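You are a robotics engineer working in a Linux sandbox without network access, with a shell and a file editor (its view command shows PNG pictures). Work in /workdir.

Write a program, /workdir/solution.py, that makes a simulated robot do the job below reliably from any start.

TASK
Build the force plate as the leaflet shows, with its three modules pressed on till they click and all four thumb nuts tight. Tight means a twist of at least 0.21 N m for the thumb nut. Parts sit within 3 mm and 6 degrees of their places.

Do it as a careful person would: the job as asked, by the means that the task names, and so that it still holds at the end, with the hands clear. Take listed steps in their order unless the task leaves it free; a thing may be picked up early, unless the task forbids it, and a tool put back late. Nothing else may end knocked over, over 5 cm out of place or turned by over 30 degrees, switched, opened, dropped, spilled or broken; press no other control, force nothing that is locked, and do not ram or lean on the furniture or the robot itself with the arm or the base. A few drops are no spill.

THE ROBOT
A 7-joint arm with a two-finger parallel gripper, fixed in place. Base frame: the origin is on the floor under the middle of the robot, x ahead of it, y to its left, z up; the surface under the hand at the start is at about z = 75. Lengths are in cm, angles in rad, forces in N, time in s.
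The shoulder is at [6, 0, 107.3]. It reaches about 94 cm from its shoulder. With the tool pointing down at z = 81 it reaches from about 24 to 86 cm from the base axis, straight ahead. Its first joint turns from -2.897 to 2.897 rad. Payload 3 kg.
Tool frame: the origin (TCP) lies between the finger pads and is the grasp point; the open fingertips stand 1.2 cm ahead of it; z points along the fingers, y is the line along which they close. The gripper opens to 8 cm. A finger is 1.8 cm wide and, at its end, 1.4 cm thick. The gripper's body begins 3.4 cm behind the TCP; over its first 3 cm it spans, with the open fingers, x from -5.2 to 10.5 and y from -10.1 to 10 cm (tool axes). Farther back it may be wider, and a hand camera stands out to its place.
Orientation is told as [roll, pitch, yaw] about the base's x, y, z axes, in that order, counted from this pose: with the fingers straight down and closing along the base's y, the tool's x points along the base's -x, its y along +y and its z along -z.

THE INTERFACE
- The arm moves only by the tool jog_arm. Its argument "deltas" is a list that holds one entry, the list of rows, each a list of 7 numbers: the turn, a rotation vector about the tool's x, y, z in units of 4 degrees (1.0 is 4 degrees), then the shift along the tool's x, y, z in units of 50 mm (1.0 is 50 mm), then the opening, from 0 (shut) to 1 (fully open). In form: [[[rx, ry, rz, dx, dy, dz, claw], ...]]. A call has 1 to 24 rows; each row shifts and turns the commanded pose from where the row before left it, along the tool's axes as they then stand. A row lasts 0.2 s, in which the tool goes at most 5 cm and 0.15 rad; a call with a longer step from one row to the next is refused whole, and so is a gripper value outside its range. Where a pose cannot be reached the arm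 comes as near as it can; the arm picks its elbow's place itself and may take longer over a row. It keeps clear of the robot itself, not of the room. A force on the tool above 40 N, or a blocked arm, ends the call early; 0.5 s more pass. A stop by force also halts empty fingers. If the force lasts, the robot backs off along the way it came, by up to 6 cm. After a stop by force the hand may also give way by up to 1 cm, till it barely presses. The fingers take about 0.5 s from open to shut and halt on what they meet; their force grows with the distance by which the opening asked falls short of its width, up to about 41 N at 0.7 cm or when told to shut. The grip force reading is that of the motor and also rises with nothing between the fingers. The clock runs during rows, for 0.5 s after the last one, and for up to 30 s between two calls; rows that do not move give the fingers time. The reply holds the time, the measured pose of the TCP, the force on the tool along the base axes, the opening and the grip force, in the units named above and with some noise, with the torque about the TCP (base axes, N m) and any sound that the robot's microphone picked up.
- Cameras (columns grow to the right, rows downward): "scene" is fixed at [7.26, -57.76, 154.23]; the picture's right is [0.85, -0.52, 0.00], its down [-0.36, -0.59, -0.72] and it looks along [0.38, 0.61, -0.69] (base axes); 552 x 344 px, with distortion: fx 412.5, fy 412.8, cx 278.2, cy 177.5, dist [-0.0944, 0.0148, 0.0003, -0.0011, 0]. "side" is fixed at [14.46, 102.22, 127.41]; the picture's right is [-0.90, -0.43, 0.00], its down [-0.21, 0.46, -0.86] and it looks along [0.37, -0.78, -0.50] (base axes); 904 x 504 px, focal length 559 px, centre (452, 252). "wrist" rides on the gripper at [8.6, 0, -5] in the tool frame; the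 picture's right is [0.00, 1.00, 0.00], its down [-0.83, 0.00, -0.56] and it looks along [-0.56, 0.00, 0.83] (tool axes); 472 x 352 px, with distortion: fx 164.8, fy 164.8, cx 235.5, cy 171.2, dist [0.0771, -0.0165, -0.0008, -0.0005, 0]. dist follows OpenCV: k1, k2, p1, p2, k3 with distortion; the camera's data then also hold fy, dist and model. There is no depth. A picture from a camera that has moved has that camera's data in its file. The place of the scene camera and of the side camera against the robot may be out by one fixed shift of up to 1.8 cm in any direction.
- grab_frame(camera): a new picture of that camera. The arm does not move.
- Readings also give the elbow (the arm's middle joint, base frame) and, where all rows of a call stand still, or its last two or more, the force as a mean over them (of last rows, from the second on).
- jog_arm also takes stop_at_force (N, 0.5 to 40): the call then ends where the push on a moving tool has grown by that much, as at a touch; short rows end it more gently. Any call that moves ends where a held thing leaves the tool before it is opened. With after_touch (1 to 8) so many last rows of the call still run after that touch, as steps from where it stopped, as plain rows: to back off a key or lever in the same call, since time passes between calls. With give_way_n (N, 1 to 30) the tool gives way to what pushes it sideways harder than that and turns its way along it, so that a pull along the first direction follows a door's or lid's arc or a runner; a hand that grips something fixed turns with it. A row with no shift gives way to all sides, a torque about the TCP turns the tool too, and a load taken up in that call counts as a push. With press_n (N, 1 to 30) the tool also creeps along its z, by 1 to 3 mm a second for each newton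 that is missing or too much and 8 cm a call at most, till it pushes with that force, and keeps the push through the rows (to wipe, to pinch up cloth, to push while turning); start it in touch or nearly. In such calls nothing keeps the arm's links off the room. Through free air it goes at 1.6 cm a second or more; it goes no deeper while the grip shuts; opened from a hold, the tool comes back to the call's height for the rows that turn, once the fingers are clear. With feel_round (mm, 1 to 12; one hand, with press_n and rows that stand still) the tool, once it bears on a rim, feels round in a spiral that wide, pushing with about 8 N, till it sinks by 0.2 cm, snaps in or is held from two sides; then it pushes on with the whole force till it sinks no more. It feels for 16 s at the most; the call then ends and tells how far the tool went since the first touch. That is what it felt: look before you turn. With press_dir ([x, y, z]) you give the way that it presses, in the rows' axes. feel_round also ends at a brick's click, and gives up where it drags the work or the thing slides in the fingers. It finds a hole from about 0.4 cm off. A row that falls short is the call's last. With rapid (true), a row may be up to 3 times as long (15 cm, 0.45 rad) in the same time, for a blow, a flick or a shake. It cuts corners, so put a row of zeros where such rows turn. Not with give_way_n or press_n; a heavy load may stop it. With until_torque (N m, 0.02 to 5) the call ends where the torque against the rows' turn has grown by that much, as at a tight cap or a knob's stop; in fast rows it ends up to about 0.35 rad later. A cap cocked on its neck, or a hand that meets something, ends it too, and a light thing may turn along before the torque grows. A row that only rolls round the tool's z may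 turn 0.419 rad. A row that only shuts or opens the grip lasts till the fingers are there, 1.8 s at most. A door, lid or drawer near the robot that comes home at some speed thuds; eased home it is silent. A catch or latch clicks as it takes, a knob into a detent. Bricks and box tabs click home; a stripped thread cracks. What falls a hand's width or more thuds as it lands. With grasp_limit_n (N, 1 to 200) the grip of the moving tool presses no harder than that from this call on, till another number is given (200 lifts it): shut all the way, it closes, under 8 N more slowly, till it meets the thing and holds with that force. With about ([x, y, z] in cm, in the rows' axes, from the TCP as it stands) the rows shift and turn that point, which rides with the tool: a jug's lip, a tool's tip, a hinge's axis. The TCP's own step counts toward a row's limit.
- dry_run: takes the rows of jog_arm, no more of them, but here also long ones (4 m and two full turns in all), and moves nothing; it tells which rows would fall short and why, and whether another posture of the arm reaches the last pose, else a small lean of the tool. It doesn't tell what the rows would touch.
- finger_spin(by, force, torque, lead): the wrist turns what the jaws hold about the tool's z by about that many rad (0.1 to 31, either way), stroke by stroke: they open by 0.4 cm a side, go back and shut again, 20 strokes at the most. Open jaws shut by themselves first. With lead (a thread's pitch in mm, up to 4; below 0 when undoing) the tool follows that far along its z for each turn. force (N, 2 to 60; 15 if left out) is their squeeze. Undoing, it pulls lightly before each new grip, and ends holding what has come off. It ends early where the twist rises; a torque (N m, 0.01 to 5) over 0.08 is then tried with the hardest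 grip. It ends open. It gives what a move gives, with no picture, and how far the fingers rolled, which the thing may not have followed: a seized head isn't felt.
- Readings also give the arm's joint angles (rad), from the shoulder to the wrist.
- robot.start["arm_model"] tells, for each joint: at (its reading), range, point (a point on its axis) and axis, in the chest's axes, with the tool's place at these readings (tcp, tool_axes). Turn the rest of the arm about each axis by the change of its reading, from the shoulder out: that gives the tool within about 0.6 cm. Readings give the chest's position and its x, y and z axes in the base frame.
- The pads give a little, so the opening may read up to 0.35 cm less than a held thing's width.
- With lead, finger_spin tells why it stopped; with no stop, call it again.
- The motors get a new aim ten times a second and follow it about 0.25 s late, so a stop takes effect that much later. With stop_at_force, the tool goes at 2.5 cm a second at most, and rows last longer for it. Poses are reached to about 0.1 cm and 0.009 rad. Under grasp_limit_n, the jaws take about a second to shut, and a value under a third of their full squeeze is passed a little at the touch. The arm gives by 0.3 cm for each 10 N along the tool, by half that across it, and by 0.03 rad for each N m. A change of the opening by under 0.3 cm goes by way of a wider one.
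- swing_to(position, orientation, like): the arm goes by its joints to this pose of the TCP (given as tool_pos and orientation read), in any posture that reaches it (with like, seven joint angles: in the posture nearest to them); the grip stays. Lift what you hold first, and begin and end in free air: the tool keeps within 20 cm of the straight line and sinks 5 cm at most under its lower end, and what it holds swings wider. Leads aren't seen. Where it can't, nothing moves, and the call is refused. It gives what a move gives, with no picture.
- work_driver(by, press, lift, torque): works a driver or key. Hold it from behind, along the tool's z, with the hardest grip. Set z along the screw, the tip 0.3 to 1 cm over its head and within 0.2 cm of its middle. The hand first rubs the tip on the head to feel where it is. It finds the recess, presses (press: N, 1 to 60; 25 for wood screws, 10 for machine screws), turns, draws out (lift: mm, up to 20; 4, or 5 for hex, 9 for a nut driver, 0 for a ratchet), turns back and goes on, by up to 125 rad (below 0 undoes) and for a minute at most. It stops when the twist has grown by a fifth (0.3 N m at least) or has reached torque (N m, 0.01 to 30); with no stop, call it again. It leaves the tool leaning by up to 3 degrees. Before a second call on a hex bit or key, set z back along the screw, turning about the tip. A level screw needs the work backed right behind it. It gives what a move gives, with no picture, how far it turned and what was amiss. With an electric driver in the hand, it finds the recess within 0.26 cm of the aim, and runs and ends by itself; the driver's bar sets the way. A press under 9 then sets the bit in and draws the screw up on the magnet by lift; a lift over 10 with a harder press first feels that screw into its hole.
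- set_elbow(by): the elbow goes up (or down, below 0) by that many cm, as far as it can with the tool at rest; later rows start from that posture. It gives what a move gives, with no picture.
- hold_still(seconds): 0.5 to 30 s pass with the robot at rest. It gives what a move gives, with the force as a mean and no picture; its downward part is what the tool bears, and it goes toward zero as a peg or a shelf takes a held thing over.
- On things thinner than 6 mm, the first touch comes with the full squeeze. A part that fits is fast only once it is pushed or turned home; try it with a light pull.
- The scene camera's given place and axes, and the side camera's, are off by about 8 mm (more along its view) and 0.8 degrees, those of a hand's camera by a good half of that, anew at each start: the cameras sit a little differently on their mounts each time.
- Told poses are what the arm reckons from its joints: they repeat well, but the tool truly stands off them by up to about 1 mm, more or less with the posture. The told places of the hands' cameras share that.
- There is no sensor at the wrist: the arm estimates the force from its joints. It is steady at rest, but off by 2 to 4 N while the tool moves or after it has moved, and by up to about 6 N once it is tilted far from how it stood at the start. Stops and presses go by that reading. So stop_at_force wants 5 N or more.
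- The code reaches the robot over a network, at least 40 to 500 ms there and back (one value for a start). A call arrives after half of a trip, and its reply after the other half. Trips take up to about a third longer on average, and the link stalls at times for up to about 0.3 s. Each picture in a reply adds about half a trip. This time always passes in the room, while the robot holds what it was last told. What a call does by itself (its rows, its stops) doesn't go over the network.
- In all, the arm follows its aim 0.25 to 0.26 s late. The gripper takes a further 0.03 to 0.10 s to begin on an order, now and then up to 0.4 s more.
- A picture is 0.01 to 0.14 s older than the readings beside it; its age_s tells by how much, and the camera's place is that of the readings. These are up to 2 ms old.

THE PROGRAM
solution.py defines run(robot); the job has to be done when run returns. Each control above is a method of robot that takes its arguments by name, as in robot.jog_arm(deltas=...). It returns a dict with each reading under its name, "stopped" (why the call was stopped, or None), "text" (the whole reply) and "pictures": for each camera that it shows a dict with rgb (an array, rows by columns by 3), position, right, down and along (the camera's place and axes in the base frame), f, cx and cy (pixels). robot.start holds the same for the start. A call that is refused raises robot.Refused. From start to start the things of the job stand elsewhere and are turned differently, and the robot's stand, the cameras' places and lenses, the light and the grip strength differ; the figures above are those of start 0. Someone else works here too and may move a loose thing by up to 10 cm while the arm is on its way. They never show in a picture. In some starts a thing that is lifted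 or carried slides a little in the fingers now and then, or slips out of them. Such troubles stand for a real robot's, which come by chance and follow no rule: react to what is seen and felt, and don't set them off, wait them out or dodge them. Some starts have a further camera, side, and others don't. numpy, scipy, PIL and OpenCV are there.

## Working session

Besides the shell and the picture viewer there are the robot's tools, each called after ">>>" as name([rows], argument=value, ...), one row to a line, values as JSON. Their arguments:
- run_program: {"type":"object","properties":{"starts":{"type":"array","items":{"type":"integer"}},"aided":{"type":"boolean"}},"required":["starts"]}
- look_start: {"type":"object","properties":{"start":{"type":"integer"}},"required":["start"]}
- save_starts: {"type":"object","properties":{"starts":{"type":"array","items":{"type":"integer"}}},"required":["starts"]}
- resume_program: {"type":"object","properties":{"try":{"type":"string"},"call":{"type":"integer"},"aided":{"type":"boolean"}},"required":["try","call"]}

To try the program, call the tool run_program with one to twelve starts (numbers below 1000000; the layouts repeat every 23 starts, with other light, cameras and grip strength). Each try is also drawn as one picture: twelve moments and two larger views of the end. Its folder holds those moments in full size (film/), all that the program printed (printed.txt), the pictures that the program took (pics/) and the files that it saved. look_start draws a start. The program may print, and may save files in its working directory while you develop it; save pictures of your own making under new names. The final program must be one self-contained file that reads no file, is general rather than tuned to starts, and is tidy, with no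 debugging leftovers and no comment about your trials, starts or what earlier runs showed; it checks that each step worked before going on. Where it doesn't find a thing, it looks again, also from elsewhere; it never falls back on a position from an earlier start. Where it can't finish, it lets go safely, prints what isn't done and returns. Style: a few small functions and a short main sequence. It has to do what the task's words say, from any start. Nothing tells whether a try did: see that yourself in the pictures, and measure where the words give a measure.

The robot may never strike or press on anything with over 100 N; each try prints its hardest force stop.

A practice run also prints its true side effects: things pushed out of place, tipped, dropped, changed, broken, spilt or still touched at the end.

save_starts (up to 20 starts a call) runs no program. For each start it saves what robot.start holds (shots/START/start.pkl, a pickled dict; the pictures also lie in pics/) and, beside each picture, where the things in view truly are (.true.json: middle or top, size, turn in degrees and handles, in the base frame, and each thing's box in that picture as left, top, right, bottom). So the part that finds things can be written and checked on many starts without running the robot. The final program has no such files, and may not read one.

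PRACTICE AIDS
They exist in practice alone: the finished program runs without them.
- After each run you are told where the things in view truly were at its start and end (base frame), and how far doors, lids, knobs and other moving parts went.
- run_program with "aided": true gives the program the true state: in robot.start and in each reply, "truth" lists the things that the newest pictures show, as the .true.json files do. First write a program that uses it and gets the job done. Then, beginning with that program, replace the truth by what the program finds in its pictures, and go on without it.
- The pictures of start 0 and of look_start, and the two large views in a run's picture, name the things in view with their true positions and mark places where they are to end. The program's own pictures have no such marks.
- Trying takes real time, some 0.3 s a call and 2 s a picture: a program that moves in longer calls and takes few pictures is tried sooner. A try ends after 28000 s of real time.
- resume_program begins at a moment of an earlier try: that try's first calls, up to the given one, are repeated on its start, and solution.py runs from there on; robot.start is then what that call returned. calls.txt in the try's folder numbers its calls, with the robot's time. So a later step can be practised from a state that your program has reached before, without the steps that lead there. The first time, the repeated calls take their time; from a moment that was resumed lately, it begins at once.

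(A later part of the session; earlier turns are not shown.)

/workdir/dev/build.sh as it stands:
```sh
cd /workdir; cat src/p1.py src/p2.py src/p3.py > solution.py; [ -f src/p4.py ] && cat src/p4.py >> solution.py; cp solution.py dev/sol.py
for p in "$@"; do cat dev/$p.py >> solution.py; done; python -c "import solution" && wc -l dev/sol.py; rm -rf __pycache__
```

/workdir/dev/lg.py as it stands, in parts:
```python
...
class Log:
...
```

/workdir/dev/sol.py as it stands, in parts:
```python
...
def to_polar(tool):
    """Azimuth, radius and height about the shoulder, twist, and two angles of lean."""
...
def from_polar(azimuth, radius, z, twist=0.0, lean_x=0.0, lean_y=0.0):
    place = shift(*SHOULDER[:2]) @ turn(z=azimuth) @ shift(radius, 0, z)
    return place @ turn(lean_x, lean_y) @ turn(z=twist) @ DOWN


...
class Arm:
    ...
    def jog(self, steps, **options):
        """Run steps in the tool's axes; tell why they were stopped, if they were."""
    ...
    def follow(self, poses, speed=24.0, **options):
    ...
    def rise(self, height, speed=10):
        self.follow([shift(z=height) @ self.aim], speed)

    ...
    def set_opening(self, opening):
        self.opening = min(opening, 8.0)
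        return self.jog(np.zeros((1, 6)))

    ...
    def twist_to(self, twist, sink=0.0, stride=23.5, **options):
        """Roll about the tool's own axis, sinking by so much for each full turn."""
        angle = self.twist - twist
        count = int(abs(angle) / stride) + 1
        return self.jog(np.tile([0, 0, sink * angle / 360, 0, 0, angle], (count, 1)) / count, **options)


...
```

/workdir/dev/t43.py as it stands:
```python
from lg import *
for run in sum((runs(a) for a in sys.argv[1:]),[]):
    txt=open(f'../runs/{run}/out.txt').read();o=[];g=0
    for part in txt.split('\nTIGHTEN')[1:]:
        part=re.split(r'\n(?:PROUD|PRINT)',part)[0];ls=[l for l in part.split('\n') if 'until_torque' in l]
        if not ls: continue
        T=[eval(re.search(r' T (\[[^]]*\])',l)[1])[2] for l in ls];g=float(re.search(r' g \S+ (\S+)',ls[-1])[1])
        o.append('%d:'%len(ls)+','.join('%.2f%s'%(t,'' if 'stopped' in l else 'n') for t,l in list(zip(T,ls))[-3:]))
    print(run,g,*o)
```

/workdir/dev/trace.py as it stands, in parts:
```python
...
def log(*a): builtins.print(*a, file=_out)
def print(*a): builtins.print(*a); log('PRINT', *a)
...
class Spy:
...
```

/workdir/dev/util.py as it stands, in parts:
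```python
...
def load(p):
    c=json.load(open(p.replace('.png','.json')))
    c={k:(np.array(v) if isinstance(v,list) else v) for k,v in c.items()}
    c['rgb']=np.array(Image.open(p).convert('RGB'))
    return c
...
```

```bash
cd /workdir/dev; export OMP_NUM_THREADS=1; python t43.py 025; grep -c . ../runs/025_start74/out.txt; grep -n "PRINT" ../runs/025_start74/out.txt | cut -c1-120
```

```text
025_start29 19.7 12:0.02,0.22,0.19 18:0.27,0.17,0.37 12:0.12,0.22,0.05 10:0.22,0.29,0.30
025_start31 21.3 14:-0.10n,0.06n,0.08 13:-0.03n,-0.02,-0.08n 11:-0.08n,-0.02n,-0.02n 12:0.07n,0.01,-0.12
025_start74 24.9 10:-0.08,0.18,0.09 10:-0.06,-0.02,0.24 14:0.28,0.19,0.08
025_start75 32.7 10:0.09,-0.07,0.03 10:-0.09,0.31,0.24 10:-0.10,0.14,-0.05 10:-0.04,0.09,-0.04
025_start76 36.1 10:-0.27,-0.06,-0.05 10:0.01,0.03,0.02 10:-0.12,-0.09,0.12 10:-0.20,0.02,0.22
025_start77 44.2 10:-0.39,-0.31,-0.11 10:-0.41,-0.19,-0.31 10:-0.34,-0.24,-0.07 10:-0.27,-0.24,0.08
025_start78 27.8 10:0.20,0.02,-0.12 10:-0.23,0.20,0.13 14:-0.13,-0.28,0.15 11:-0.17,-0.08,0.11
025_start79 20.3 10:-0.26,-0.02,0.08 13:0.00,-0.13,-0.01 10:-0.10,0.28,0.05 13:0.00,0.21,0.10
025_start80 32.5 10:-0.21,-0.14,0.06 10:-0.13,0.01,0.03 10:-0.26,-0.17,-0.03 10:-0.08,0.21,0.02
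025_start81 37.5 10:-0.02,-0.14,0.15 10:-0.16,0.11,-0.11 10:-0.20,-0.20,-0.03 10:0.02,-0.04,0.07
025_start82 0
025_start83 33.1 10:-0.26,0.00,0.12 10:-0.11,0.09,0.21 11:-0.11,-0.09,0.00 10:0.05,0.16,0.13
2095
152:PRINT load ring: it was let go; trying again
669:PRINT thumb nut: it was let go; trying again
797:PRINT thumb nut: it slipped out of the fingers; trying again
937:PRINT FAILED 9 thumb nut no thumb nut was found
963:PRINT vibration sensor: it was let go; trying again
1006:PRINT vibration sensor: it is no longer where it was; trying again
1036:PRINT vibration sensor: it is no longer where it was; trying again
1066:PRINT vibration sensor: it is no longer where it was; trying again
1096:PRINT vibration sensor: it is no longer where it was; trying again
1126:PRINT vibration sensor: it is no longer where it was; trying again
1156:PRINT vibration sensor: it is no longer where it was; trying again
1186:PRINT vibration sensor: it is no longer where it was; trying again
1216:PRINT vibration sensor: it is no longer where it was; trying again
1246:PRINT vibration sensor: it is no longer where it was; trying again
1276:PRINT vibration sensor: it is no longer where it was; trying again
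1306:PRINT vibration sensor: it is no longer where it was; trying again
1339:PRINT vibration sensor: it is no longer where it was; trying again
1387:PRINT FAILED 10 vibration sensor the vibration sensor could not be put in place
1471:PRINT vibration sensor: it was let go; trying again
1620:PRINT fence peg: it was let go; trying again
1877:PRINT backing board: it was let go; trying again
1961:PRINT pine test piece: it slipped out of the fingers; trying again
2090:PRINT The force plate is built.
```

```bash
cd /workdir/dev; grep -n "TIGHTEN\|PRINT" ../runs/025_start31/out.txt | cut -c1-100; awk '/^TIGHTEN/{n++} n==2' ../runs/025_start31/out.txt | grep -E "until_torque|PROUD|PRINT|TIGHT" | head -22 | sed -E "s/, /,/g; s/ q \[[^]]*\]//" | cut -c1-260
```

```text
149:PRINT amplifier module: it was let go; trying again
411:PRINT thumb nut: it was let go; trying again
462:TIGHTEN 6 thumb nut t 508.8 real 558 call 327
588:TIGHTEN 7 thumb nut t 716.9 real 859 call 433
695:PRINT thumb nut: it was let go; trying again
756:TIGHTEN 8 thumb nut t 977.5 real 1168 call 567
817:PRINT thumb nut: it turns without getting tight; trying again
833:TIGHTEN 8 thumb nut t 1123.1 real 1364 call 636
1044:PRINT FAILED 9 thumb nut no thumb nut was found
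1417:PRINT radio module: it was let go; trying again
1555:PRINT The force plate is built.
TIGHTEN 7 thumb nut t 716.9 real 859 call 433
 #440 17 {'until_torque': 0.26} 733.6 [51.6,30.14,80.91] [0.0,0.002,-0.989] F [-0.9,5.8,2.0] T [0.02,0.09,-0.03] g 2.92 20.8   (8.2s)
 #445 17 {'until_torque': 0.26} 744.4 [51.6,30.17,80.76] [0.0,0.0,-0.991] F [0.4,6.1,4.1] T [-0.03,0.17,-0.16] g 2.89 21.3   (10.0s)
 #450 17 {'until_torque': 0.26} 755.2 [51.63,30.11,80.73] [0.0,0.0,-0.986] F [-1.6,4.8,1.8] T [0.13,0.05,-0.14] g 2.89 21.0   (10.6s)
 #455 17 {'until_torque': 0.26} 766.0 [51.62,30.11,80.71] [0.0,0.004,-0.99] F [-1.4,4.0,1.3] T [0.15,0.11,-0.05] g 2.89 20.9   (11.4s)
 #460 17 {'until_torque': 0.26} 777.1 [51.63,30.09,80.79] [-0.002,0.003,-0.993] F [0.6,4.4,2.2] T [-0.04,0.16,-0.1] g 2.86 21.2   (14.0s)
 #465 17 {'until_torque': 0.26} 787.9 [51.6,30.14,80.71] [-0.004,0.0,-0.991] F [-1.1,3.9,1.5] T [0.11,0.01,-0.12] g 2.86 20.9   (11.9s)
 #470 17 {'until_torque': 0.26} 798.6 [51.59,30.11,80.76] [-0.001,0.0,-0.988] F [0.0,5.4,1.9] T [-0.12,0.07,0.0] g 2.86 20.7   (13.2s)
 #475 17 {'until_torque': 0.26} 809.5 [51.49,30.12,80.68] [0.002,0.001,0.471] F [-0.3,0.0,0.5] T [0.0,0.12,0.01] g 2.89 20.8 stopped in row 13: the torque grew by the amount asked  (8.5s)
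 #480 17 {'until_torque': 0.26} 816.6 [51.67,30.11,80.95] [0.002,0.003,3.035] F [-0.4,1.1,0.2] T [-0.08,-0.06,-0.16] g 2.89 20.9 stopped in row 3: the torque grew by the amount asked  (3.2s)
 #484 15 {'until_torque': 0.26} 823.9 [51.55,30.13,80.83] [0.0,-0.003,0.403] F [-1.2,0.5,0.3] T [0.12,-0.05,0.06] g 2.89 21.2 stopped in row 11: the torque grew by the amount asked  (8.0s)
 #489 17 {'until_torque': 0.26} 835.9 [51.68,30.01,80.74] [0.002,-0.002,-0.991] F [0.8,1.3,1.8] T [-0.05,-0.05,-0.03] g 2.94 20.8   (10.7s)
 #494 17 {'until_torque': 0.26} 843.9 [51.68,30.11,80.89] [-0.002,-0.002,3.009] F [-0.9,0.6,1.2] T [0.01,0.03,-0.02] g 2.89 21.3 stopped in row 4: the torque grew by the amount asked  (3.2s)
 #498 15 {'until_torque': 0.26} 853.6 [51.66,30.07,80.79] [0.002,-0.002,-0.991] F [0.5,2.0,3.1] T [0.06,0.13,-0.08] g 2.94 20.5   (11.5s)
PROUD thumb nut -0.03 [0.93,0.45]
PRINT thumb nut: it was let go; trying again
PROUD thumb nut 0.71 [0.93,0.91]
```

```bash
cd /workdir; ls runs/025_start31; cat runs/025_start31/printed.txt | tail -30; ls runs/025_start31/* | head -30
```

```text
calls.txt
film
film.png
log.pkl
out.txt
pics
printed.txt
solution.py
amplifier module: it was let go; trying again
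thumb nut: it was let go; trying again
thumb nut: it was let go; trying again
thumb nut: it turns without getting tight; trying again
FAILED 9 thumb nut no thumb nut was found
radio module: it was let go; trying again
solution.py:1558: UserWarning: Gimbal lock detected. Setting third angle to zero since it is not possible to uniquely determine all angles.
  try: f(*a, **k)
The force plate is built.
runs/025_start31/calls.txt
runs/025_start31/film.png
runs/025_start31/log.pkl
runs/025_start31/out.txt
runs/025_start31/printed.txt
runs/025_start31/solution.py

runs/025_start31/film:
00_0s.png
01_45s.png
02_93s.png
03_170s.png
04_281s.png
05_440s.png
06_642s.png
07_799s.png
08_986s.png
09_1281s.png
10_1576s.png
11_1951s.png

runs/025_start31/pics:
000_scene.json
000_scene.png
000_side.json
000_side.png
000_wrist.json
000_wrist.png
003_wrist.json
003_wrist.png
```

```bash
cd /workdir; grep -l finger_spin runs/*/solution.py | head; for r in $(grep -l finger_spin runs/*/solution.py | head -8); do d=$(dirname $r); echo == $d; grep -ih -E "roll|twist" $d/printed.txt $d/out.txt 2>/dev/null | head -6 | cut -c1-600; done
```

```text
runs/007_start0/solution.py
runs/016_start1/solution.py
runs/016_start26/solution.py
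runs/016_start28/solution.py
runs/016_start29/solution.py
runs/016_start30/solution.py
runs/016_start31/solution.py
runs/016_start32/solution.py
runs/016_start35/solution.py
runs/016_start37/solution.py
== runs/007_start0
fing {'by': 6.28, 'force': 20, 'torque': 0.3, 'lead': 1.25} 220.2 [52.78, 4.48, 81.02] [-0.009, -0.021, -0.008] F [-0.1, 1.3, 3.2] T [-0.1, 0.08, -0.01] g 4.49 0.1  {'mean force': [0.47, 1.47, 3.24], 'fingers rolled': 6.283, 'strokes': 4} (61s)
fingers rolled: 6.283
fing {'by': 6.28, 'force': 20, 'torque': 0.3, 'lead': 1.25} 249.2 [52.75, 4.5, 80.89] [-0.016, -0.028, -0.009] F [1.4, -0.3, 0.9] T [-0.02, 0.22, 0.08] g 4.49 0.0  {'mean force': [1.36, -0.35, 1.53], 'fingers rolled': 6.283, 'strokes': 4} (65s)
fing {'by': 6.28, 'force': 20, 'torque': 0.3, 'lead': 1.25} 278.6 [52.79, 4.35, 80.82] [-0.016, -0.019, -0.012] F [0.2, 1.3, 1.3] T [-0.33, 0.08, -0.02] g 4.49 0.1  {'mean force': [-0.07, 1.75, 1.65], 'fingers rolled': 6.283, 'strokes': 4} (64s)
fing {'by': 6.28, 'force': 20, 'torque': 0.3, 'lead': 1.25} 307.5 [52.72, 4.51, 80.7] [-0.032, -0.021, -0.004] F [0.7, 1.2, 2.7] T [-0.37, 0.14, 0.07] g 4.49 0.0  {'mean force': [0.74, 1.61, 2.78], 'fingers rolled': 6.283, 'strokes': 4} (74s)
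fing {'by': 6.28, 'force': 20, 'torque': 0.3, 'lead': 1.25} 336.6 [52.73, 4.52, 80.67] [-0.042, -0.023, -0.014] F [1.8, -0.2, 2.7] T [-0.11, 0.24, 0.06] g 4.49 0.0  {'mean force': [1.23, 0.29, 2.6], 'fingers rolled': 6.283, 'strokes': 4} (81s)
== runs/016_start1
 #355 0 {'by': 1.0, 'force': 60, 'torque': 0.25, 'lead': 1.25} 565.8 [32.93, 52.11, 80.49] [0.0, 0.002, -0.651] F [-1.8, 0.3, -0.3] T [0.07, -0.11, -0.05] g 4.56 0.1 q [-0.1, 2.1, 0.1, 0.5, 1.7]  {'fingers rolled': 0.995, 'strokes': 2} (30.5s)
PROBE None {'mean force': [-1.93, 0.32, -0.2], 'fingers rolled': 0.995, 'strokes': 2}
== runs/016_start26
 #322 0 {'by': 1.0, 'force': 60, 'torque': 0.25, 'lead': 1.25} 571.1 [39.07, 48.38, 80.49] [0.0, 0.001, 0.033] F [2.2, -0.6, 0.0] T [-0.15, 0.21, 0.05] g 4.56 0.0 q [-0.1, 2.1, 0.1, 0.5, 0.9] the twist at the wrist rose to the torque asked for {'fingers rolled': 0.017, 'strokes': 2} (27.8s)
PROBE the twist at the wrist rose to the torque asked for {'mean force': [2.09, -0.61, -0.22], 'fingers rolled': 0.017, 'strokes': 2}
== runs/016_start28
 #342 0 {'by': 1.0, 'force': 60, 'torque': 0.25, 'lead': 1.25} 611.9 [41.1, 55.5, 80.56] [0.002, -0.002, 0.033] F [-1.5, 1.2, -0.2] T [0.02, 0.01, 0.23] g 4.56 0.1 q [-0.4, 1.8, 0.4, 0.7, 0.7] the twist at the wrist rose to the torque asked for {'fingers rolled': 0.192, 'strokes': 2} (26.6s)
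PROBE the twist at the wrist rose to the torque asked for {'mean force': [-1.54, 1.04, 0.14], 'fingers rolled': 0.192, 'strokes': 2}
== runs/016_start29
 #339 0 {'by': 1.0, 'force': 60, 'torque': 0.25, 'lead': 1.25} 538.7 [29.27, 52.96, 80.57] [0.0, -0.004, -0.543] F [1.8, 2.0, 1.2] T [-0.2, 0.18, 0.17] g 4.52 0.1 q [-0.4, 2.1, 0.4, 0.6, 1.4]  {'fingers rolled': 0.995, 'strokes': 1} (16.2s)
PROBE None {'mean force': [1.17, 1.38, 0.02], 'fingers rolled': 0.995, 'strokes': 1}
== runs/016_start30
== runs/016_start31
 #357 0 {'by': 1.0, 'force': 60, 'torque': 0.25, 'lead': 1.25} 576.0 [43.14, 30.36, 80.45] [-0.003, 0.002, -0.419] F [-1.1, -0.7, 0.0] T [0.1, 0.1, -0.06] g 4.62 0.1 q [-0.1, 2.4, 0.1, 0.4, 1.0] the twist at the wrist rose to the torque asked for {'fingers rolled': 0.384, 'strokes': 2} (24.1s)
PROBE the twist at the wrist rose to the torque asked for {'mean force': [-0.89, -0.75, 0.09], 'stops so far': '2, the hardest at 40 N', 'fingers rolled': 0.384, 'strokes': 2}
== runs/016_start32
```

```bash
cd /workdir; python - <<'E'
import json,glob
f=sorted(glob.glob('shots/*/pics/*wrist.true.json'))[0]
d=json.load(open(f))
for t in (d if isinstance(d,list) else d.get('things',d)): print(str(t)[:400])
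E
sed -n 488,512p runs/025_start31/calls.txt | cut -c1-200
```

```text
{'name': 'force plate base', 'centre': [55.0, 15.0, 77.6], 'size': [27.0, 19.0, 5.2], 'yaw': -90.0, 'tilt': 0, 'foot_top_z': [75.0, 80.2], 'box': [120, 127, 259, 204]}
{'name': 'load ring', 'centre': [38.4, 26.0, 76.1], 'size': [3.4, 3.4, 2.2], 'yaw': 18.0, 'tilt': 0, 'foot_top_z': [75.0, 77.2], 'box': [238, 77, 259, 101]}
{'name': 'load ring', 'centre': [80.0, -16.0, 76.1], 'size': [3.4, 3.4, 2.2], 'yaw': -154.0, 'tilt': 0, 'foot_top_z': [75.0, 77.2], 'box': [96, 231, 114, 244]}
{'name': 'load ring', 'centre': [52.9, -25.6, 76.1], 'size': [3.4, 3.4, 2.2], 'yaw': 19.0, 'tilt': 0, 'foot_top_z': [75.0, 77.2], 'box': [-17, 152, 15, 171]}
{'name': 'load ring', 'centre': [46.0, -3.2, 76.1], 'size': [3.4, 3.4, 2.2], 'yaw': 159.0, 'tilt': 0, 'foot_top_z': [75.0, 77.2], 'box': [81, 121, 109, 142]}
{'name': 'deck plate', 'centre': [62.2, 59.3, 77.6], 'size': [25.0, 11.6, 3.2], 'yaw': -171.0, 'tilt': 10, 'foot_top_z': [75.0, 80.2], 'box': [345, 142, 432, 234]}
{'name': 'fence peg', 'centre': [69.3, -32.6, 76.8], 'size': [1.4, 1.4, 3.7], 'yaw': -155.0, 'tilt': 0, 'foot_top_z': [75.0, 78.7], 'box': [7, 212, 26, 225]}
{'name': 'fence peg', 'centre': [57.4, -15.1, 76.8], 'size': [1.4, 1.4, 3.7], 'yaw': -173.0, 'tilt': 0, 'foot_top_z': [75.0, 78.7], 'box': [52, 174, 71, 188]}
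{'name': 'fence peg', 'centre': [68.7, 26.2, 76.8], 'size': [1.4, 1.4, 3.7], 'yaw': 63.0, 'tilt': 0, 'foot_top_z': [75.0, 78.7], 'box': [242, 207, 247, 219]}
{'name': 'fence peg', 'centre': [70.1, 2.8, 76.8], 'size': [1.4, 1.4, 3.7], 'yaw': 33.0, 'tilt': 0, 'foot_top_z': [75.0, 78.7], 'box': [155, 211, 164, 224]}
{'name': 'vibration sensor', 'centre': [73.3, -19.3, 77.1], 'size': [1.9, 1.9, 4.2], 'yaw': -149.0, 'tilt': 0, 'foot_top_z': [75.0, 79.2], 'box': [70, 220, 87, 235]}
{'name': 'vibration sensor', 'centre': [77.9, -25.0, 77.1], 'size': [1.9, 1.9, 4.2], 'yaw': -26.0, 'tilt': 0, 'foot_top_z': [75.0, 79.2], 'box': [57, 232, 74, 246]}
{'name': 'backing board', 'centre': [42.0, 60.8, 75.6], 'size': [11.2, 4.4, 1.2], 'yaw': -57.0, 'tilt': 0, 'foot_top_z': [75.0, 76.2], 'box': [403, 73, 488, 134]}
{'name': 'pine test piece', 'centre': [47.5, 39.2, 77.2], 'size': [11.2, 4.4, 4.4], 'yaw': -48.0, 'tilt': 0, 'foot_top_z': [75.0, 79.4], 'box': [281, 109, 354, 169]}
{'name': 'amplifier module', 'centre': [37.6, -1.6, 75.9], 'size': [5.0, 3.6, 1.8], 'yaw': 19.0, 'tilt': 0, 'foot_top_z': [75.0, 76.8], 'box': [53, 59, 104, 102]}
{'name': 'battery module', 'centre': [37.7, 6.6, 76.5], 'size': [5.2, 2.6, 3.0], 'yaw': 21.0, 'tilt': 0, 'foot_top_z': [75.0, 78.0], 'box': [106, 62, 151, 105]}
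488 829.7 s jog_arm
489 835.9 s jog_arm
490 837.0 s jog_arm
491 840.1 s jog_arm
492 841.0 s jog_arm
493 842.1 s jog_arm
494 843.9 s jog_arm
495 845.0 s jog_arm
496 845.9 s jog_arm
497 847.0 s jog_arm
498 853.6 s jog_arm
499 854.8 s jog_arm
500 856.1 s jog_arm
501 856.3 s grab_frame
502 856.8 s dry_run
503 859.9 s jog_arm
504 860.0 s grab_frame
505 860.5 s dry_run
506 863.6 s jog_arm
507 866.4 s swing_to
508 866.6 s dry_run
509 870.9 s jog_arm
510 871.1 s grab_frame
511 871.5 s dry_run
512 872.6 s jog_arm
```

```bash
cd /workdir/dev; grep -n "TIGHTEN\|PRINT" ../runs/025_start29/out.txt | cut -c1-100|head -8; awk '/^TIGHTEN/{n++} n==1||n==2' ../runs/025_start29/out.txt | grep -E "until_torque|PROUD|PRINT|TIGHT" | head -36 | sed -E "s/, /,/g; s/ q \[[^]]*\]//; s/\{'until_torque': 0.26\}//; s/: the torque grew.*//" | cut -c1-200; grep -m1 -n TIGHTEN ../runs/0{19,20,23}*/out.txt | cut -c1-100; for r in ../runs/0{19,20,23}*; do echo $r $(grep -m1 until_torque $r/out.txt | grep -oE " g [0-9.]+ [0-9.]+"); done
```

```text
135:PRINT load ring: it was let go; trying again
220:PRINT load ring: it slipped out of the fingers; trying again
350:PRINT load ring: it slipped out of the fingers; trying again
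427:PRINT deck plate: it was let go; trying again
523:TIGHTEN 6 thumb nut t 621.0 real 638 call 371
609:PRINT thumb nut: it was let go; trying again
665:TIGHTEN 7 thumb nut t 832.7 real 960 call 482
804:TIGHTEN 8 thumb nut t 1059.7 real 1250 call 601
TIGHTEN 6 thumb nut t 621.0 real 638 call 371
 #378 17  638.0 [29.48,52.97,80.8] [0.0,0.0,-0.421] F [0.7,-1.1,3.7] T [-0.03,0.07,0.25] g 2.94 20.0   (15.4s)
 #383 17  648.6 [29.52,52.94,80.77] [0.0,0.0,-0.427] F [-1.9,-4.1,2.1] T [-0.24,-0.04,0.17] g 2.88 19.8   (15.0s)
 #388 17  657.3 [29.54,53.0,80.85] [0.002,-0.004,-2.684] F [0.3,-0.4,2.3] T [0.02,-0.1,0.18] g 2.88 19.8 stopped in row 4
 #392 15  665.5 [29.43,53.01,80.77] [-0.002,0.003,-0.421] F [1.0,-2.1,0.4] T [-0.09,0.17,0.0] g 2.88 19.7   (16.2s)
 #397 17  675.0 [29.52,52.96,80.85] [0.0,0.0,2.66] F [2.1,-0.3,1.6] T [-0.07,0.18,0.13] g 2.88 20.4 stopped in row 7
 #401 12  682.1 [29.46,52.96,80.8] [0.0,0.002,-0.421] F [2.0,-2.3,-1.0] T [0.06,-0.03,-0.07] g 2.88 19.4   (11.6s)
 #406 17  694.2 [29.45,52.99,80.73] [-0.002,0.002,-0.426] F [0.4,-4.3,0.7] T [0.03,0.02,0.02] g 2.88 19.4   (15.3s)
 #411 17  705.9 [29.52,52.98,80.75] [0.0,0.002,-0.422] F [0.1,-1.8,4.1] T [-0.13,-0.04,0.22] g 2.87 19.5   (20.5s)
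 #416 17  718.0 [29.5,52.98,80.76] [-0.002,0.002,-0.424] F [-1.4,-2.6,1.2] T [0.0,-0.09,0.16] g 2.87 19.8   (24.8s)
 #421 17  727.5 [29.52,52.94,80.82] [0.002,-0.002,2.237] F [0.6,0.4,0.6] T [0.0,-0.18,0.02] g 2.87 19.8 stopped in row 8
 #425 10  731.9 [29.53,52.93,80.89] [0.002,-0.002,2.208] F [0.8,-1.0,0.6] T [-0.21,0.17,0.22] g 2.87 20.6 stopped in row 2
 #429 10  736.2 [29.49,52.93,80.87] [0.0,0.0,2.129] F [1.2,-1.4,0.6] T [-0.23,0.05,0.19] g 2.91 20.4 stopped in row 2
PROUD thumb nut -0.02 [0.9,0.38]
PRINT thumb nut: it was let go; trying again
PROUD thumb nut 0.68 [0.92,0.92]
TIGHTEN 7 thumb nut t 832.7 real 960 call 482
 #489 17  850.2 [35.75,58.58,80.81] [0.002,-0.002,-0.478] F [5.2,1.6,-0.3] T [-0.25,-0.06,0.22] g 2.93 19.9   (11.6s)
 #494 17  863.6 [35.74,58.61,80.78] [-0.003,0.003,-0.471] F [2.9,-0.4,2.2] T [-0.12,0.09,0.17] g 2.88 20.2   (13.9s)
 #499 17  874.2 [35.76,58.59,80.72] [-0.002,-0.004,-0.475] F [2.7,-3.6,-0.1] T [-0.22,-0.11,-0.04] g 2.88 20.1   (10.0s)
 #504 17  885.9 [35.66,58.61,80.71] [-0.002,-0.002,-0.473] F [1.3,-3.3,0.0] T [-0.09,0.0,0.12] g 2.88 19.6   (9.6s)
 #509 17  894.9 [35.74,58.6,80.79] [0.0,0.0,3.017] F [1.9,-1.0,0.5] T [-0.01,0.06,0.16] g 2.88 20.0 stopped in row 5
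 #513 13  901.9 [35.74,58.59,80.86] [0.0,0.0,-0.475] F [1.4,-2.8,2.7] T [0.13,0.06,0.13] g 2.87 20.5   (11.1s)
 #518 17  913.6 [35.73,58.6,80.81] [0.0,0.0,-0.478] F [1.2,-1.1,4.1] T [-0.14,-0.18,0.17] g 2.87 19.7   (13.0s)
 #523 17  924.2 [35.73,58.61,80.73] [0.0,-0.001,-0.473] F [2.0,-0.4,4.2] T [-0.05,0.08,0.19] g 2.87 19.8   (11.2s)
 #528 17  933.8 [35.58,58.74,80.86] [0.002,-0.001,2.389] F [-1.6,-2.4,0.3] T [0.09,-0.22,0.23] g 2.93 19.4 stopped in row 8
 #532 11  942.9 [35.77,58.59,80.71] [0.0,-0.003,-0.468] F [2.9,0.2,0.2] T [-0.04,0.14,0.39] g 2.95 20.1   (6.8s)
 #537 17  950.5 [35.7,58.57,80.82] [0.002,-0.004,-2.363] F [0.2,-0.5,0.1] T [-0.02,-0.02,0.43] g 2.94 20.1 stopped in row 3
 #541 16  959.4 [35.7,58.6,80.75] [0.0,0.002,-0.469] F [3.3,-1.5,0.1] T [-0.06,0.11,0.23] g 2.95 19.5   (11.2s)
 #546 17  967.0 [35.65,58.54,80.84] [0.0,-0.002,-2.398] F [-0.7,-4.0,1.4] T [0.06,-0.19,0.26] g 2.94 20.1 stopped in row 3
 #550 16  973.8 [35.7,58.63,80.86] [0.0,0.0,1.866] F [0.4,0.1,-1.6] T [-0.28,0.0,0.19] g 2.88 19.9 stopped in row 8
 #554 9  979.6 [35.7,58.59,80.85] [0.0,0.0,-0.468] F [0.4,2.2,-1.1] T [-0.26,-0.08,0.21] g 2.95 19.8   (4.4s)
 #559 17  987.4 [35.67,58.57,80.83] [0.0,0.0,-2.4] F [-0.2,1.4,-0.5] T [-0.32,-0.09,0.27] g 2.93 20.4 stopped in row 2
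 #563 16  992.1 [35.74,58.59,80.88] [0.0,-0.003,-2.918] F [1.1,-0.5,0.7] T [-0.04,-0.1,0.17] g 2.91 20.2 stopped in row 3
 #567 14  996.4 [35.75,58.61,80.84] [0.0,-0.005,-2.99] F [2.0,0.7,-0.8] T [-0.14,0.06,0.37] g 2.95 20.4 stopped in row 2
PROUD thumb nut -0.05 [0.94,0.45]
../runs/019_start10/out.txt:341:TIGHTEN 6 thumb nut t 318.0 real 470 call 224
../runs/019_start11/out.txt:348:TIGHTEN 6 thumb nut t 370.0 real 548 call 231
../runs/019_start14/out.txt:351:TIGHTEN 6 thumb nut t 428.8 real 567 call 234
../runs/019_start20/out.txt:359:TIGHTEN 6 thumb nut t 371.9 real 566 call 240
../runs/019_start21/out.txt:412:TIGHTEN 6 thumb nut t 512.0 real 754 call 276
../runs/019_start22/out.txt:372:TIGHTEN 6 thumb nut t 381.1 real 565 call 247
../runs/019_start48/out.txt:407:TIGHTEN 6 thumb nut t 456.1 real 656 call 275
../runs/019_start49/out.txt:375:TIGHTEN 6 thumb nut t 346.8 real 589 call 247
../runs/019_start50/out.txt:427:TIGHTEN 6 thumb nut t 421.5 real 613 call 289
../runs/019_start69/out.txt:437:TIGHTEN 6 thumb nut t 486.0 real 660 call 300
../runs/019_start9/out.txt:381:TIGHTEN 6 thumb nut t 404.3 real 570 call 252
../runs/023_start51/out.txt:298:TIGHTEN 6 thumb nut t 275.8 real 422 call 194
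../runs/023_start52/out.txt:310:TIGHTEN 6 thumb nut t 289.1 real 459 call 206
../runs/023_start53/out.txt:309:TIGHTEN 6 thumb nut t 333.5 real 512 call 205
../runs/023_start54/out.txt:388:TIGHTEN 6 thumb nut t 415.1 real 612 call 272
../runs/023_start58/out.txt:309:TIGHTEN 6 thumb nut t 345.6 real 506 call 203
../runs/023_start61/out.txt:341:TIGHTEN 6 thumb nut t 372.3 real 535 call 229
../runs/023_start62/out.txt:316:TIGHTEN 6 thumb nut t 333.1 real 508 call 212
../runs/023_start63/out.txt:409:TIGHTEN 6 thumb nut t 514.6 real 648 call 283
../runs/023_start65/out.txt:364:TIGHTEN 6 thumb nut t 349.4 real 533 call 248
../runs/023_start70/out.txt:360:TIGHTEN 6 thumb nut t 359.4 real 559 call 245
../runs/023_start72/out.txt:347:TIGHTEN 6 thumb nut t 399.0 real 527 call 233
../runs/023_start73/out.txt:371:TIGHTEN 6 thumb nut t 371.1 real 579 call 249
../runs/019_start10 g 2.93 41.1
../runs/019_start11 g 2.86 35.8
../runs/019_start14 g 2.86 43.5
../runs/019_start19
../runs/019_start20 g 2.93 37.2
../runs/019_start21 g 2.92 43.6
../runs/019_start22 g 2.92 36.4
../runs/019_start48 g 2.93 42.6
../runs/019_start49 g 2.88 44.4
../runs/019_start50 g 2.92 40.1
../runs/019_start69 g 2.94 34.0
../runs/019_start9 g 2.9 39.7
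../runs/020_start0
../runs/020_start23
../runs/023_start51 g 2.94 31.8
../runs/023_start52 g 2.87 41.8
../runs/023_start53 g 2.94 30.3
../runs/023_start54 g 2.91 29.7
../runs/023_start58 g 2.89 23.6
../runs/023_start61 g 2.88 31.6
../runs/023_start62 g 2.86 41.5
../runs/023_start63 g 2.94 35.3
../runs/023_start65 g 2.9 36.5
../runs/023_start70 g 2.89 43.4
../runs/023_start72 g 2.88 43.8
../runs/023_start73 g 2.86 32.0grep: ../runs/020*/out.txt: No such file or directory
grep: ../runs/020_start0/out.txt: No such file or directory
grep: ../runs/020_start23/out.txt: No such file or directory
```

```bash
cd /workdir/dev; cat > t48.py <<'E'
import re,sys
for run in sys.argv[1:]:
    txt=open(f'../runs/{run}/out.txt').read()
    for part in txt.split('\nTIGHTEN')[1:]:
        ls=re.split(r'\n(?:PROUD|PRINT)',part)[0].split('\n')
        T=lambda l:eval(re.search(r' T (\[[^]]*\])',l)[1])[2]
        print(run,' '.join('%d/%d/%d%s'%(100*T(ls[i-1]),100*T(l),100*T(ls[i+1]),'S' if 'stopped' in l else '') for i,l in enumerate(ls) if 'until_torque' in l))
E
python t48.py 025_start29 025_start31 025_start77 023_start58; grep -n -i -B1 -A12 "until_torque" ../runs/00[89]_start0/printed.txt ../runs/01[0-5]*/printed.txt 2>/dev/null | grep until | cut -c1-250 | head -30
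```

```text
025_start29 18/25/25 17/17/25 -2/18/11S 7/0/5 -6/13/12S 11/-7/4 23/2/1 14/22/22 6/16/22 14/2/5S 11/22/10S 9/19/12S
025_start29 12/22/16 7/17/12 21/-4/2 15/12/12 -7/16/13S 6/13/16 6/17/24 16/19/27 18/23/15S 27/39/27 -10/43/25S 27/23/10 3/26/14S 18/19/23S 23/21/15 19/27/10S 25/17/13S 23/37/19S
025_start29 23/20/22 5/11/11S 15/11/10 26/7/10 31/7/-1 2/5/3S 20/20/19 24/23/21 19/3/5 -5/12/9S 17/22/6S -2/5/12S
025_start29 15/32/31 11/4/5 16/27/31 5/18/28 12/10/15 11/10/14 13/14/14 12/22/3S 14/28/12S 17/30/25S
025_start31 -11/-8/-11 -6/-2/-2 -1/-3/-11 -1/-6/-11 -14/-17/-5 -5/-14/-9 -7/-8/-7 -8/-2/-13S -12/-3/-11S -3/-7/-2 -9/5/0S -1/-10/-17 -16/6/-5 -19/8/4S
025_start31 -7/-3/-5 -13/-16/-7 -8/-14/-5 -13/-5/-11 -8/-10/-19 -8/-12/-2 -2/0/-2 -9/1/-5S -19/-16/-9S 4/6/-15S -4/-3/-4 8/-2/-4S -6/-8/-7
025_start31 -14/-20/-14 -23/-11/-10 -22/-9/-7 -27/-1/-11 -16/-19/-18 -15/-11/-13 -5/-11/-4 -18/7/-18 -16/-8/-4 -17/-2/-5 -5/-2/-17
025_start31 -18/-16/-8 -10/-15/-17 -17/-10/-5 -19/-5/-14 -12/-11/-11 -3/-7/-6 -5/-18/-14S -11/-8/-15 -21/-3/-10 -11/7/-11 -12/1/-3S -14/-12/-3S
025_start77 -32/-17/-12 -12/-20/-21 -7/-14/-13 -15/-27/-28 -8/-28/-23 -14/-16/-18 -18/-21/-14 -17/-39/-15S -26/-31/-14S -15/-11/-35S
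025_start77 -22/-19/-26 -8/-15/-3 -10/-25/-23 -9/-12/-9 -26/-16/-17 -11/-11/-8 -19/-22/-19 -13/-41/-25S -20/-19/-20S -13/-31/-16S
025_start77 -22/-26/-20 -32/-16/-11 -9/-6/-8 -19/-17/-13 -20/-26/-25 -9/-18/-11 -25/-20/-21 -15/-34/-8S -24/-24/-14S -16/-7/-17S
025_start77 -8/-15/-20 -14/-23/-20 -14/-20/-28 -12/-26/-23 -8/-25/-21 -25/-25/-17 -28/-27/-20 -24/-27/-14S -12/-24/-22S -10/8/-11S
023_start58 4/5/4 -10/6/8 -6/-3/-3 1/10/7 -2/-8/0 1/7/6 -17/4/4 -4/9/2S -2/7/9S -6/22/6S
023_start58 10/10/7 -1/-2/3 3/3/2 -10/6/0 -2/-6/-1 -7/0/1 -7/2/-3 -14/15/0S -15/21/0S 9/10/3S
023_start58 15/9/4 -6/-17/-10 2/-8/-2 -9/0/1 0/5/5 -8/4/6 -10/-1/6 -10/2/-8S 13/8/-7 0/1/-7S 0/-5/-4S 5/8/8S -8/11/-4S 7/-2/-2S
023_start58 -1/5/6 3/-1/-5 -7/5/6 -2/5/2 -6/-4/2 -7/-8/-7 -11/2/3 -1/21/-7S -4/5/-10S -10/3/-10S
../runs/008_start0/printed.txt:1:jog_ {'until_torque': 0.25} 194.0 [52.78, 4.58, 81.08] [0.007, 0.002, -1.814] F [1.5, 5.3, 2.4] T [-0.14, 0.24, 0.11] g 2.86 41.0   (8s)
../runs/008_start0/printed.txt:3:jog_ {'until_torque': 0.25} 202.0 [52.79, 4.49, 80.94] [0.007, 0.003, -1.808] F [0.2, 3.2, 1.3] T [-0.37, 0.1, 0.2] g 2.86 40.3   (17s)
../runs/008_start0/printed.txt:8:jog_ {'until_torque': 0.25} 212.0 [52.78, 4.44, 80.87] [0.008, 0.002, -1.803] F [2.6, 1.6, 2.8] T [-0.23, 0.23, 0.1] g 2.86 41.4   (26s)
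../runs/008_start0/printed.txt:13:jog_ {'until_torque': 0.25} 220.0 [52.76, 4.42, 80.68] [0.007, 0.002, -1.814] F [0.6, -1.8, 2.7] T [-0.23, 0.22, -0.01] g 2.86 41.4   (16s)
../runs/008_start0/printed.txt:18:jog_ {'until_torque': 0.25} 228.2 [52.77, 4.47, 80.6] [0.009, 0.0, -1.803] F [2.8, 1.9, 1.4] T [-0.24, 0.57, 0.15] g 2.86 40.9   (16s)
../runs/008_start0/printed.txt:23:jog_ {'until_torque': 0.25} 236.5 [52.78, 4.51, 80.47] [0.005, 0.0, -1.805] F [1.5, 3.5, 2.6] T [-0.32, 0.45, 0.13] g 2.86 40.8   (19s)
../runs/008_start0/printed.txt:28:jog_ {'until_torque': 0.25} 244.6 [52.78, 4.52, 80.31] [0.007, 0.002, -1.808] F [0.8, 0.0, 0.9] T [0.12, 0.29, 0.05] g 2.86 40.9   (22s)
../runs/008_start0/printed.txt:33:jog_ {'until_torque': 0.25} 251.2 [52.76, 4.53, 80.23] [-0.002, 0.01, 2.522] F [1.3, -0.4, 2.1] T [-0.03, 0.2, 0.14] g 2.86 40.4 stopped in row 4: the torque grew by the amount asked  (11s)
../runs/009_start0/printed.txt:1:jog_ {'until_torque': 0.25} 194.0 [52.78, 4.58, 81.08] [0.007, 0.002, -1.814] F [1.5, 5.3, 2.4] T [-0.14, 0.24, 0.11] g 2.86 41.0   (10s)
../runs/009_start0/printed.txt:3:jog_ {'until_torque': 0.15} 202.4 [52.76, 4.5, 80.96] [0.0, -0.016, -0.061] F [-1.3, 1.0, 1.4] T [-0.02, 0.03, 0.13] g 2.9 4.6 stopped in row 11: the torque grew by the amount asked  (18s)
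../runs/010_start0/printed.txt:1:jog_ {'until_torque': 0.3} 193.8 [52.72, 4.59, 81.09] [0.003, -0.003, -1.306] F [0.1, 6.7, 1.0] T [-0.39, 0.26, 0.09] g 2.86 41.0   (9s)
../runs/010_start0/printed.txt:3:jog_ {'until_torque': 0.3} 202.2 [52.79, 4.48, 81.0] [0.004, -0.006, -1.307] F [1.4, 1.8, 2.9] T [-0.28, 0.42, 0.26] g 2.86 40.3   (21s)
../runs/010_start0/printed.txt:5:jog_ {'until_torque': 0.3} 211.4 [52.79, 4.46, 80.87] [0.005, -0.007, -1.305] F [1.6, 2.1, 2.4] T [-0.46, 0.4, 0.08] g 2.86 40.7   (28s)
../runs/010_start0/printed.txt:7:jog_ {'until_torque': 0.3} 218.6 [52.8, 4.42, 80.71] [0.003, -0.009, -1.309] F [5.0, 0.8, 1.9] T [-0.48, 0.46, 0.26] g 2.86 40.9   (15s)
../runs/010_start0/printed.txt:9:jog_ {'until_torque': 0.3} 225.7 [52.77, 4.51, 80.66] [0.004, -0.009, -1.314] F [-0.3, 2.1, 4.8] T [-0.39, 0.26, 0.15] g 2.86 41.3   (18s)
../runs/010_start0/printed.txt:11:jog_ {'until_torque': 0.3} 233.1 [52.78, 4.48, 80.53] [0.004, -0.007, -1.306] F [1.3, 3.4, 2.6] T [-0.61, 0.47, 0.19] g 2.86 41.0   (19s)
../runs/010_start0/printed.txt:13:jog_ {'until_torque': 0.3} 240.6 [52.77, 4.52, 80.4] [0.004, -0.007, -1.309] F [1.8, 1.2, 2.1] T [-0.25, 0.5, 0.12] g 2.86 41.1   (21s)
../runs/010_start0/printed.txt:15:jog_ {'until_torque': 0.3} 248.0 [52.76, 4.47, 80.28] [0.001, -0.007, -1.309] F [1.4, 1.0, 2.4] T [-0.32, 0.26, 0.08] g 2.86 41.4   (21s)
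../runs/010_start0/printed.txt:17:jog_ {'until_torque': 0.3} 255.7 [52.77, 4.48, 80.23] [-0.002, -0.012, -0.161] F [1.8, 2.2, 2.5] T [-0.35, 0.36, 0.15] g 2.86 41.0 stopped in row 11: the torque grew by the amount asked  (22s)
```

```bash
cd /workdir; cat > dev/probe2.py <<'E'

def run(robot):
    robot = Spy(robot); arm = Arm(robot)
    az, rad, z = to_polar(arm.tool)[:3]
    over = lambda tw, h: from_polar(az, rad, 79 + h, tw)
    arm.set_opening(3.8)
    def stair(name, h, grip, stride, thr, n=22, rows=3):
        out = []
        arm.set_opening(3.8); fresh = True
        arm.twist_to(170); arm.follow([over(170, h)], speed=4)
        arm.jog(np.tile([0, 0, 0, 0, 0, 8], (3, 1)))
        for i in range(n):
            if arm.twist - rows * stride < -80:
                arm.twist_to(170); arm.follow([over(170, h)], speed=4); arm.jog(np.tile([0, 0, 0, 0, 0, 8], (3, 1)))
            if grip: arm.set_opening(0)
            s = arm.jog(np.tile([0, 0, 0, 0, 0, stride], (rows, 1)), until_torque=round(thr, 3))
            out.append('%d%s' % (round(100 * thr), 'S' if s else 'n'))
            thr = max(.02, thr + (.04 if i < 5 else .02) * (1 if s else -1))
            if grip: arm.set_opening(3.8)
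        print(name, *out)
    stair('open 8', 1.9, 0, 8, .1)
    stair('h1.9 8', 1.9, 1, 8, .25)
    stair('h1.45 8', 1.45, 1, 8, .25)
    stair('open 1', 1.9, 0, 1, .1)
    stair('h1.9 1', 1.9, 1, 1, .2)
    stair('h1.9 23', 1.9, 1, 23.5, .25, rows=2)
    stair('open 23', 1.9, 0, 23.5, .1, rows=2)
    stair('h2.4 8', 2.4, 1, 8, .25)
    arm.rise(4)
E
bash dev/build.sh trace probe2
```

```text
1528 dev/sol.py
```

>>> resume_program(try="025_start29", call=430)

```text
start 29: the program ran to its end; ended at 1342 s after 460 calls; force stops 1, the hardest at 40 N; side effects: none; picture: runs/026_start29/film.png
truly, at the start (base frame, cm): force plate base middle [38.2, 46.6, 77.6], turned -48.0 degrees; load ring middle [55.6, 16.1, 76.1], turned 161.0 degrees; load ring middle [37.7, 18.3, 76.1], turned 156.0 degrees; load ring middle [61.3, 1.7, 76.1], turned 175.0 degrees; load ring middle [69.3, 10.2, 76.1], turned 159.0 degrees; deck plate middle [24.4, 73.7, 77.6], turned 22.0 degrees; fence peg middle [51.0, 9.3, 76.8], turned -9.0 degrees; fence peg middle [51.9, 51.9, 76.8], turned 174.0 degrees; fence peg middle [79.0, 32.8, 76.8], turned 159.0 degrees; fence peg middle [57.8, 21.5, 76.8], turned 29.0 degrees; vibration sensor middle [92.8, 19.2, 77.1], turned -81.0 degrees; vibration sensor middle [74.3, 33.8, 75.9], turned -53.0 degrees; backing board middle [12.2, 53.9, 75.6], turned 51.0 degrees; pine test piece middle [28.7, 33.0, 77.2], turned -70.0 degrees; amplifier module middle [46.6, 15.2, 75.9], turned 134.0 degrees; battery module middle [37.4, 26.3, 76.5], turned -45.0 degrees
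truly, at the end (base frame, cm): force plate base middle [38.1, 46.6, 77.6], turned -48.0 degrees; load ring middle [29.4, 52.9, 77.3], turned -142.0 degrees; load ring middle [49.7, 43.0, 77.3], turned -152.0 degrees; load ring middle [43.5, 37.4, 77.3], turned -150.0 degrees; load ring middle [35.6, 58.6, 77.3], turned -142.0 degrees; deck plate middle [39.5, 48.0, 80.0], turned -47.0 degrees; fence peg middle [51.0, 9.3, 76.8], turned -9.0 degrees; fence peg middle [51.9, 51.9, 76.8], turned 174.0 degrees; fence peg middle [79.0, 32.8, 76.8], turned 159.0 degrees; fence peg middle [57.8, 21.5, 76.8], turned 29.0 degrees; vibration sensor middle [92.8, 19.2, 77.1], turned -81.0 degrees; vibration sensor middle [74.3, 33.8, 75.9], turned -53.0 degrees; backing board middle [12.2, 53.9, 75.6], turned 51.0 degrees; pine test piece middle [28.7, 33.0, 77.2], turned -70.0 degrees; amplifier module middle [39.5, 47.9, 77.1], turned 132.0 degrees; battery module middle [37.4, 26.3, 76.5], turned -45.0 degrees
open 8 10S 14n 10n 6n 2S 6S 8S 10S 12S 14S 16n 14n 12S 14n 12n 10n 8S 10n 8S 10n 8n 6S
h1.9 8 25n 21S 25S 29S 33n 29n 27S 29S 31n 29S 31n 29S 31n 29n 27n 25S 27S 29S 31n 29S 31n 29S
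h1.45 8 25n 21S 25n 21S 25S 29S 31n 29n 27S 29n 27S 29n 27S 29n 27n 25S 27S 29S 31n 29S 31n 29n
open 1 10S 14n 10S 14S 18n 14S 16n 14n 12n 10n 8n 6n 4S 6n 4S 6n 4n 2S 4S 6n 4n 2S
h1.9 1 20n 16S 20S 24S 28n 24S 26S 28n 26n 24n 22n 20n 18n 16S 18S 20S 22S 24S 26S 28S 30S 32n
h1.9 23 25n 21S 25S 29n 25S 29n 27S 29n 27S 29n 27S 29n 27n 25S 27n 25S 27n 25S 27S 29S 31S 33n
open 23 10S 14n 10S 14n 10n 6S 8n 6S 8n 6S 8n 6n 4n 2S 4n 2S 4n 2S 4n 2S 4S 6S
h2.4 8 25S 29n 25S 29S 33S 37n 35n 33n 31S 33n 31S 33n 31S 33n 31S 33n 31n 29n 27S 29n 27S 29S
```

```bash
cd /workdir; grep -l "thumb nut" shots/*/pics/*.true.json runs/*/pics/*.true.json 2>/dev/null | wc -l; ls runs/*/pics/*.true.json 2>/dev/null | wc -l;  grep -l "thumb nut" shots/*/pics/*.true.json runs/*/pics/*.true.json 2>/dev/null | head -3; cd dev; python - <<'E'
from lg import *
for r in sorted(glob.glob('../runs/01*/log.pkl'))[:30]:
    run=r.split('/')[2]
    try: L=Log(run)
    except Exception as e: print(run,'x');continue
    T=[t for p in L.pics if p[3] for t in p[3] if 'nut' in t['name']]
    print(run,sum(bool(p[3]) for p in L.pics),len(T),T[-1:] )
E
```

```text
0
0
010_start0 0 0 []
011_start1 0 0 []
011_start12 0 0 []
011_start16 0 0 []
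011_start17 0 0 []
011_start18 0 0 []
011_start2 0 0 []
011_start5 0 0 []
011_start6 0 0 []
011_start7 0 0 []
011_start8 0 0 []
012_start6 0 0 []
013_start24 0 0 []
013_start25 0 0 []
013_start26 0 0 []
013_start27 0 0 []
013_start28 0 0 []
013_start30 0 0 []
013_start32 0 0 []
013_start33 0 0 []
013_start34 0 0 []
013_start35 0 0 []
013_start39 0 0 []
013_start40 0 0 []
014_start23 0 0 []
014_start26 0 0 []
014_start35 0 0 []
015_start23 0 0 []
016_start1 0 0 []
016_start26 0 0 []
```

```bash
cd /workdir; cat > dev/probe2.py <<'E'

def run(robot):
    robot = Spy(robot); arm = Arm(robot)
    az, rad, z = to_polar(arm.tool)[:3]
    over = lambda tw, h: from_polar(az, rad, 79 + h, tw)
    arm.set_opening(3.8)
    roll = lambda a, n: np.tile([0, 0, 0, 0, 0, a], (n, 1))
    def stair(name, h, grip, stride, thr, n=24, rows=3, top=0, force=30):
        out = []
        def reset():
            arm.rise(1.5); arm.set_opening(top or 3.8); arm.twist_to(170); arm.follow([over(170, h)], speed=4); arm.jog(roll(8, 3))
        reset()
        for i in range(n):
            if arm.twist - rows * stride < -80: reset()
            if top:
                arm.follow([over(arm.twist, h)], speed=4)
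                arm.jog(roll(0, 3), press_n=force)
                s = arm.jog(roll(stride, rows), until_torque=round(thr, 3), press_n=force)
                arm.rise(1.3)
            else:
                arm.set_opening(grip)
                s = arm.jog(roll(stride, rows), until_torque=round(thr, 3))
                arm.set_opening(3.8)
            out.append('%d%s' % (round(100 * thr), 'S' if s else 'n'))
            thr = max(.02, thr + (.04 if i < 5 else .02) * (1 if s else -1))
        print(name, *out)
    stair('control 8', 1.9, 3.3, 8, .1)
    stair('h2.4 8', 2.4, 0, 8, .3)
    stair('h2.6 8', 2.6, 0, 8, .3)
    stair('h2.15 8', 2.15, 0, 8, .3)
    stair('top 2.0', 2.95, 0, 8, .3, top=2.0)
    arm.rise(4)
E
bash dev/build.sh trace probe2
```

```text
1528 dev/sol.py
```

>>> resume_program(try="025_start29", call=430)

```text
start 29: the program ran to its end; ended at 1295 s after 441 calls; force stops 19, the hardest at 40 N; side effects: none; picture: runs/027_start29/film.png
truly, at the start (base frame, cm): force plate base middle [38.2, 46.6, 77.6], turned -48.0 degrees; load ring middle [55.6, 16.1, 76.1], turned 161.0 degrees; load ring middle [37.7, 18.3, 76.1], turned 156.0 degrees; load ring middle [61.3, 1.7, 76.1], turned 175.0 degrees; load ring middle [69.3, 10.2, 76.1], turned 159.0 degrees; deck plate middle [24.4, 73.7, 77.6], turned 22.0 degrees; fence peg middle [51.0, 9.3, 76.8], turned -9.0 degrees; fence peg middle [51.9, 51.9, 76.8], turned 174.0 degrees; fence peg middle [79.0, 32.8, 76.8], turned 159.0 degrees; fence peg middle [57.8, 21.5, 76.8], turned 29.0 degrees; vibration sensor middle [92.8, 19.2, 77.1], turned -81.0 degrees; vibration sensor middle [74.3, 33.8, 75.9], turned -53.0 degrees; backing board middle [12.2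, 53.9, 75.6], turned 51.0 degrees; pine test piece middle [28.7, 33.0, 77.2], turned -70.0 degrees; amplifier module middle [46.6, 15.2, 75.9], turned 134.0 degrees; battery module middle [37.4, 26.3, 76.5], turned -45.0 degrees
truly, at the end (base frame, cm): force plate base middle [38.2, 46.6, 77.6], turned -48.0 degrees; load ring middle [29.5, 52.9, 77.3], turned -143.0 degrees; load ring middle [49.8, 43.0, 77.3], turned -152.0 degrees; load ring middle [43.6, 37.4, 77.3], turned -150.0 degrees; load ring middle [35.7, 58.6, 77.3], turned -142.0 degrees; deck plate middle [39.6, 48.0, 80.0], turned -48.0 degrees; fence peg middle [51.0, 9.3, 76.8], turned -9.0 degrees; fence peg middle [51.9, 51.9, 76.8], turned 174.0 degrees; fence peg middle [79.0, 32.8, 76.8], turned 159.0 degrees; fence peg middle [57.8, 21.5, 76.8], turned 29.0 degrees; vibration sensor middle [92.8, 19.2, 77.1], turned -81.0 degrees; vibration sensor middle [74.3, 33.8, 75.9], turned -53.0 degrees; backing board middle [12.2, 53.9, 75.6], turned 51.0 degrees; pine test piece middle [28.7, 33.0, 77.2], turned -70.0 degrees; amplifier module middle [39.6, 48.0, 77.1], turned 131.0 degrees; battery module middle [37.4, 26.3, 76.5], turned -45.0 degrees
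control 8 10n 6S 10n 6n 2n 2n 2S 4S 6n 4n 2S 4S 6S 8n 6S 8n 6S 8n 6S 8n 6S 8S 10S 12n
h2.4 8 30n 26n 22S 26S 30n 26S 28n 26S 28n 26S 28S 30n 28S 30n 28S 30n 28S 30n 28n 26S 28n 26S 28n 26S
h2.6 8 30n 26n 22S 26S 30n 26n 24n 22S 24n 22S 24n 22S 24n 22S 24S 26S 28n 26S 28n 26S 28n 26S 28n 26n
h2.15 8 30n 26S 30n 26S 30n 26n 24S 26S 28n 26n 24S 26S 28n 26S 28n 26S 28n 26S 28S 30n 28S 30n 28n 26S
top 2.0 30S 34S 38S 42S 46S 50S 52S 54S 56n 54S 56S 58n 56n 54n 52n 50S 52n 50n 48S 50n 48S 50S 52S 54S
```

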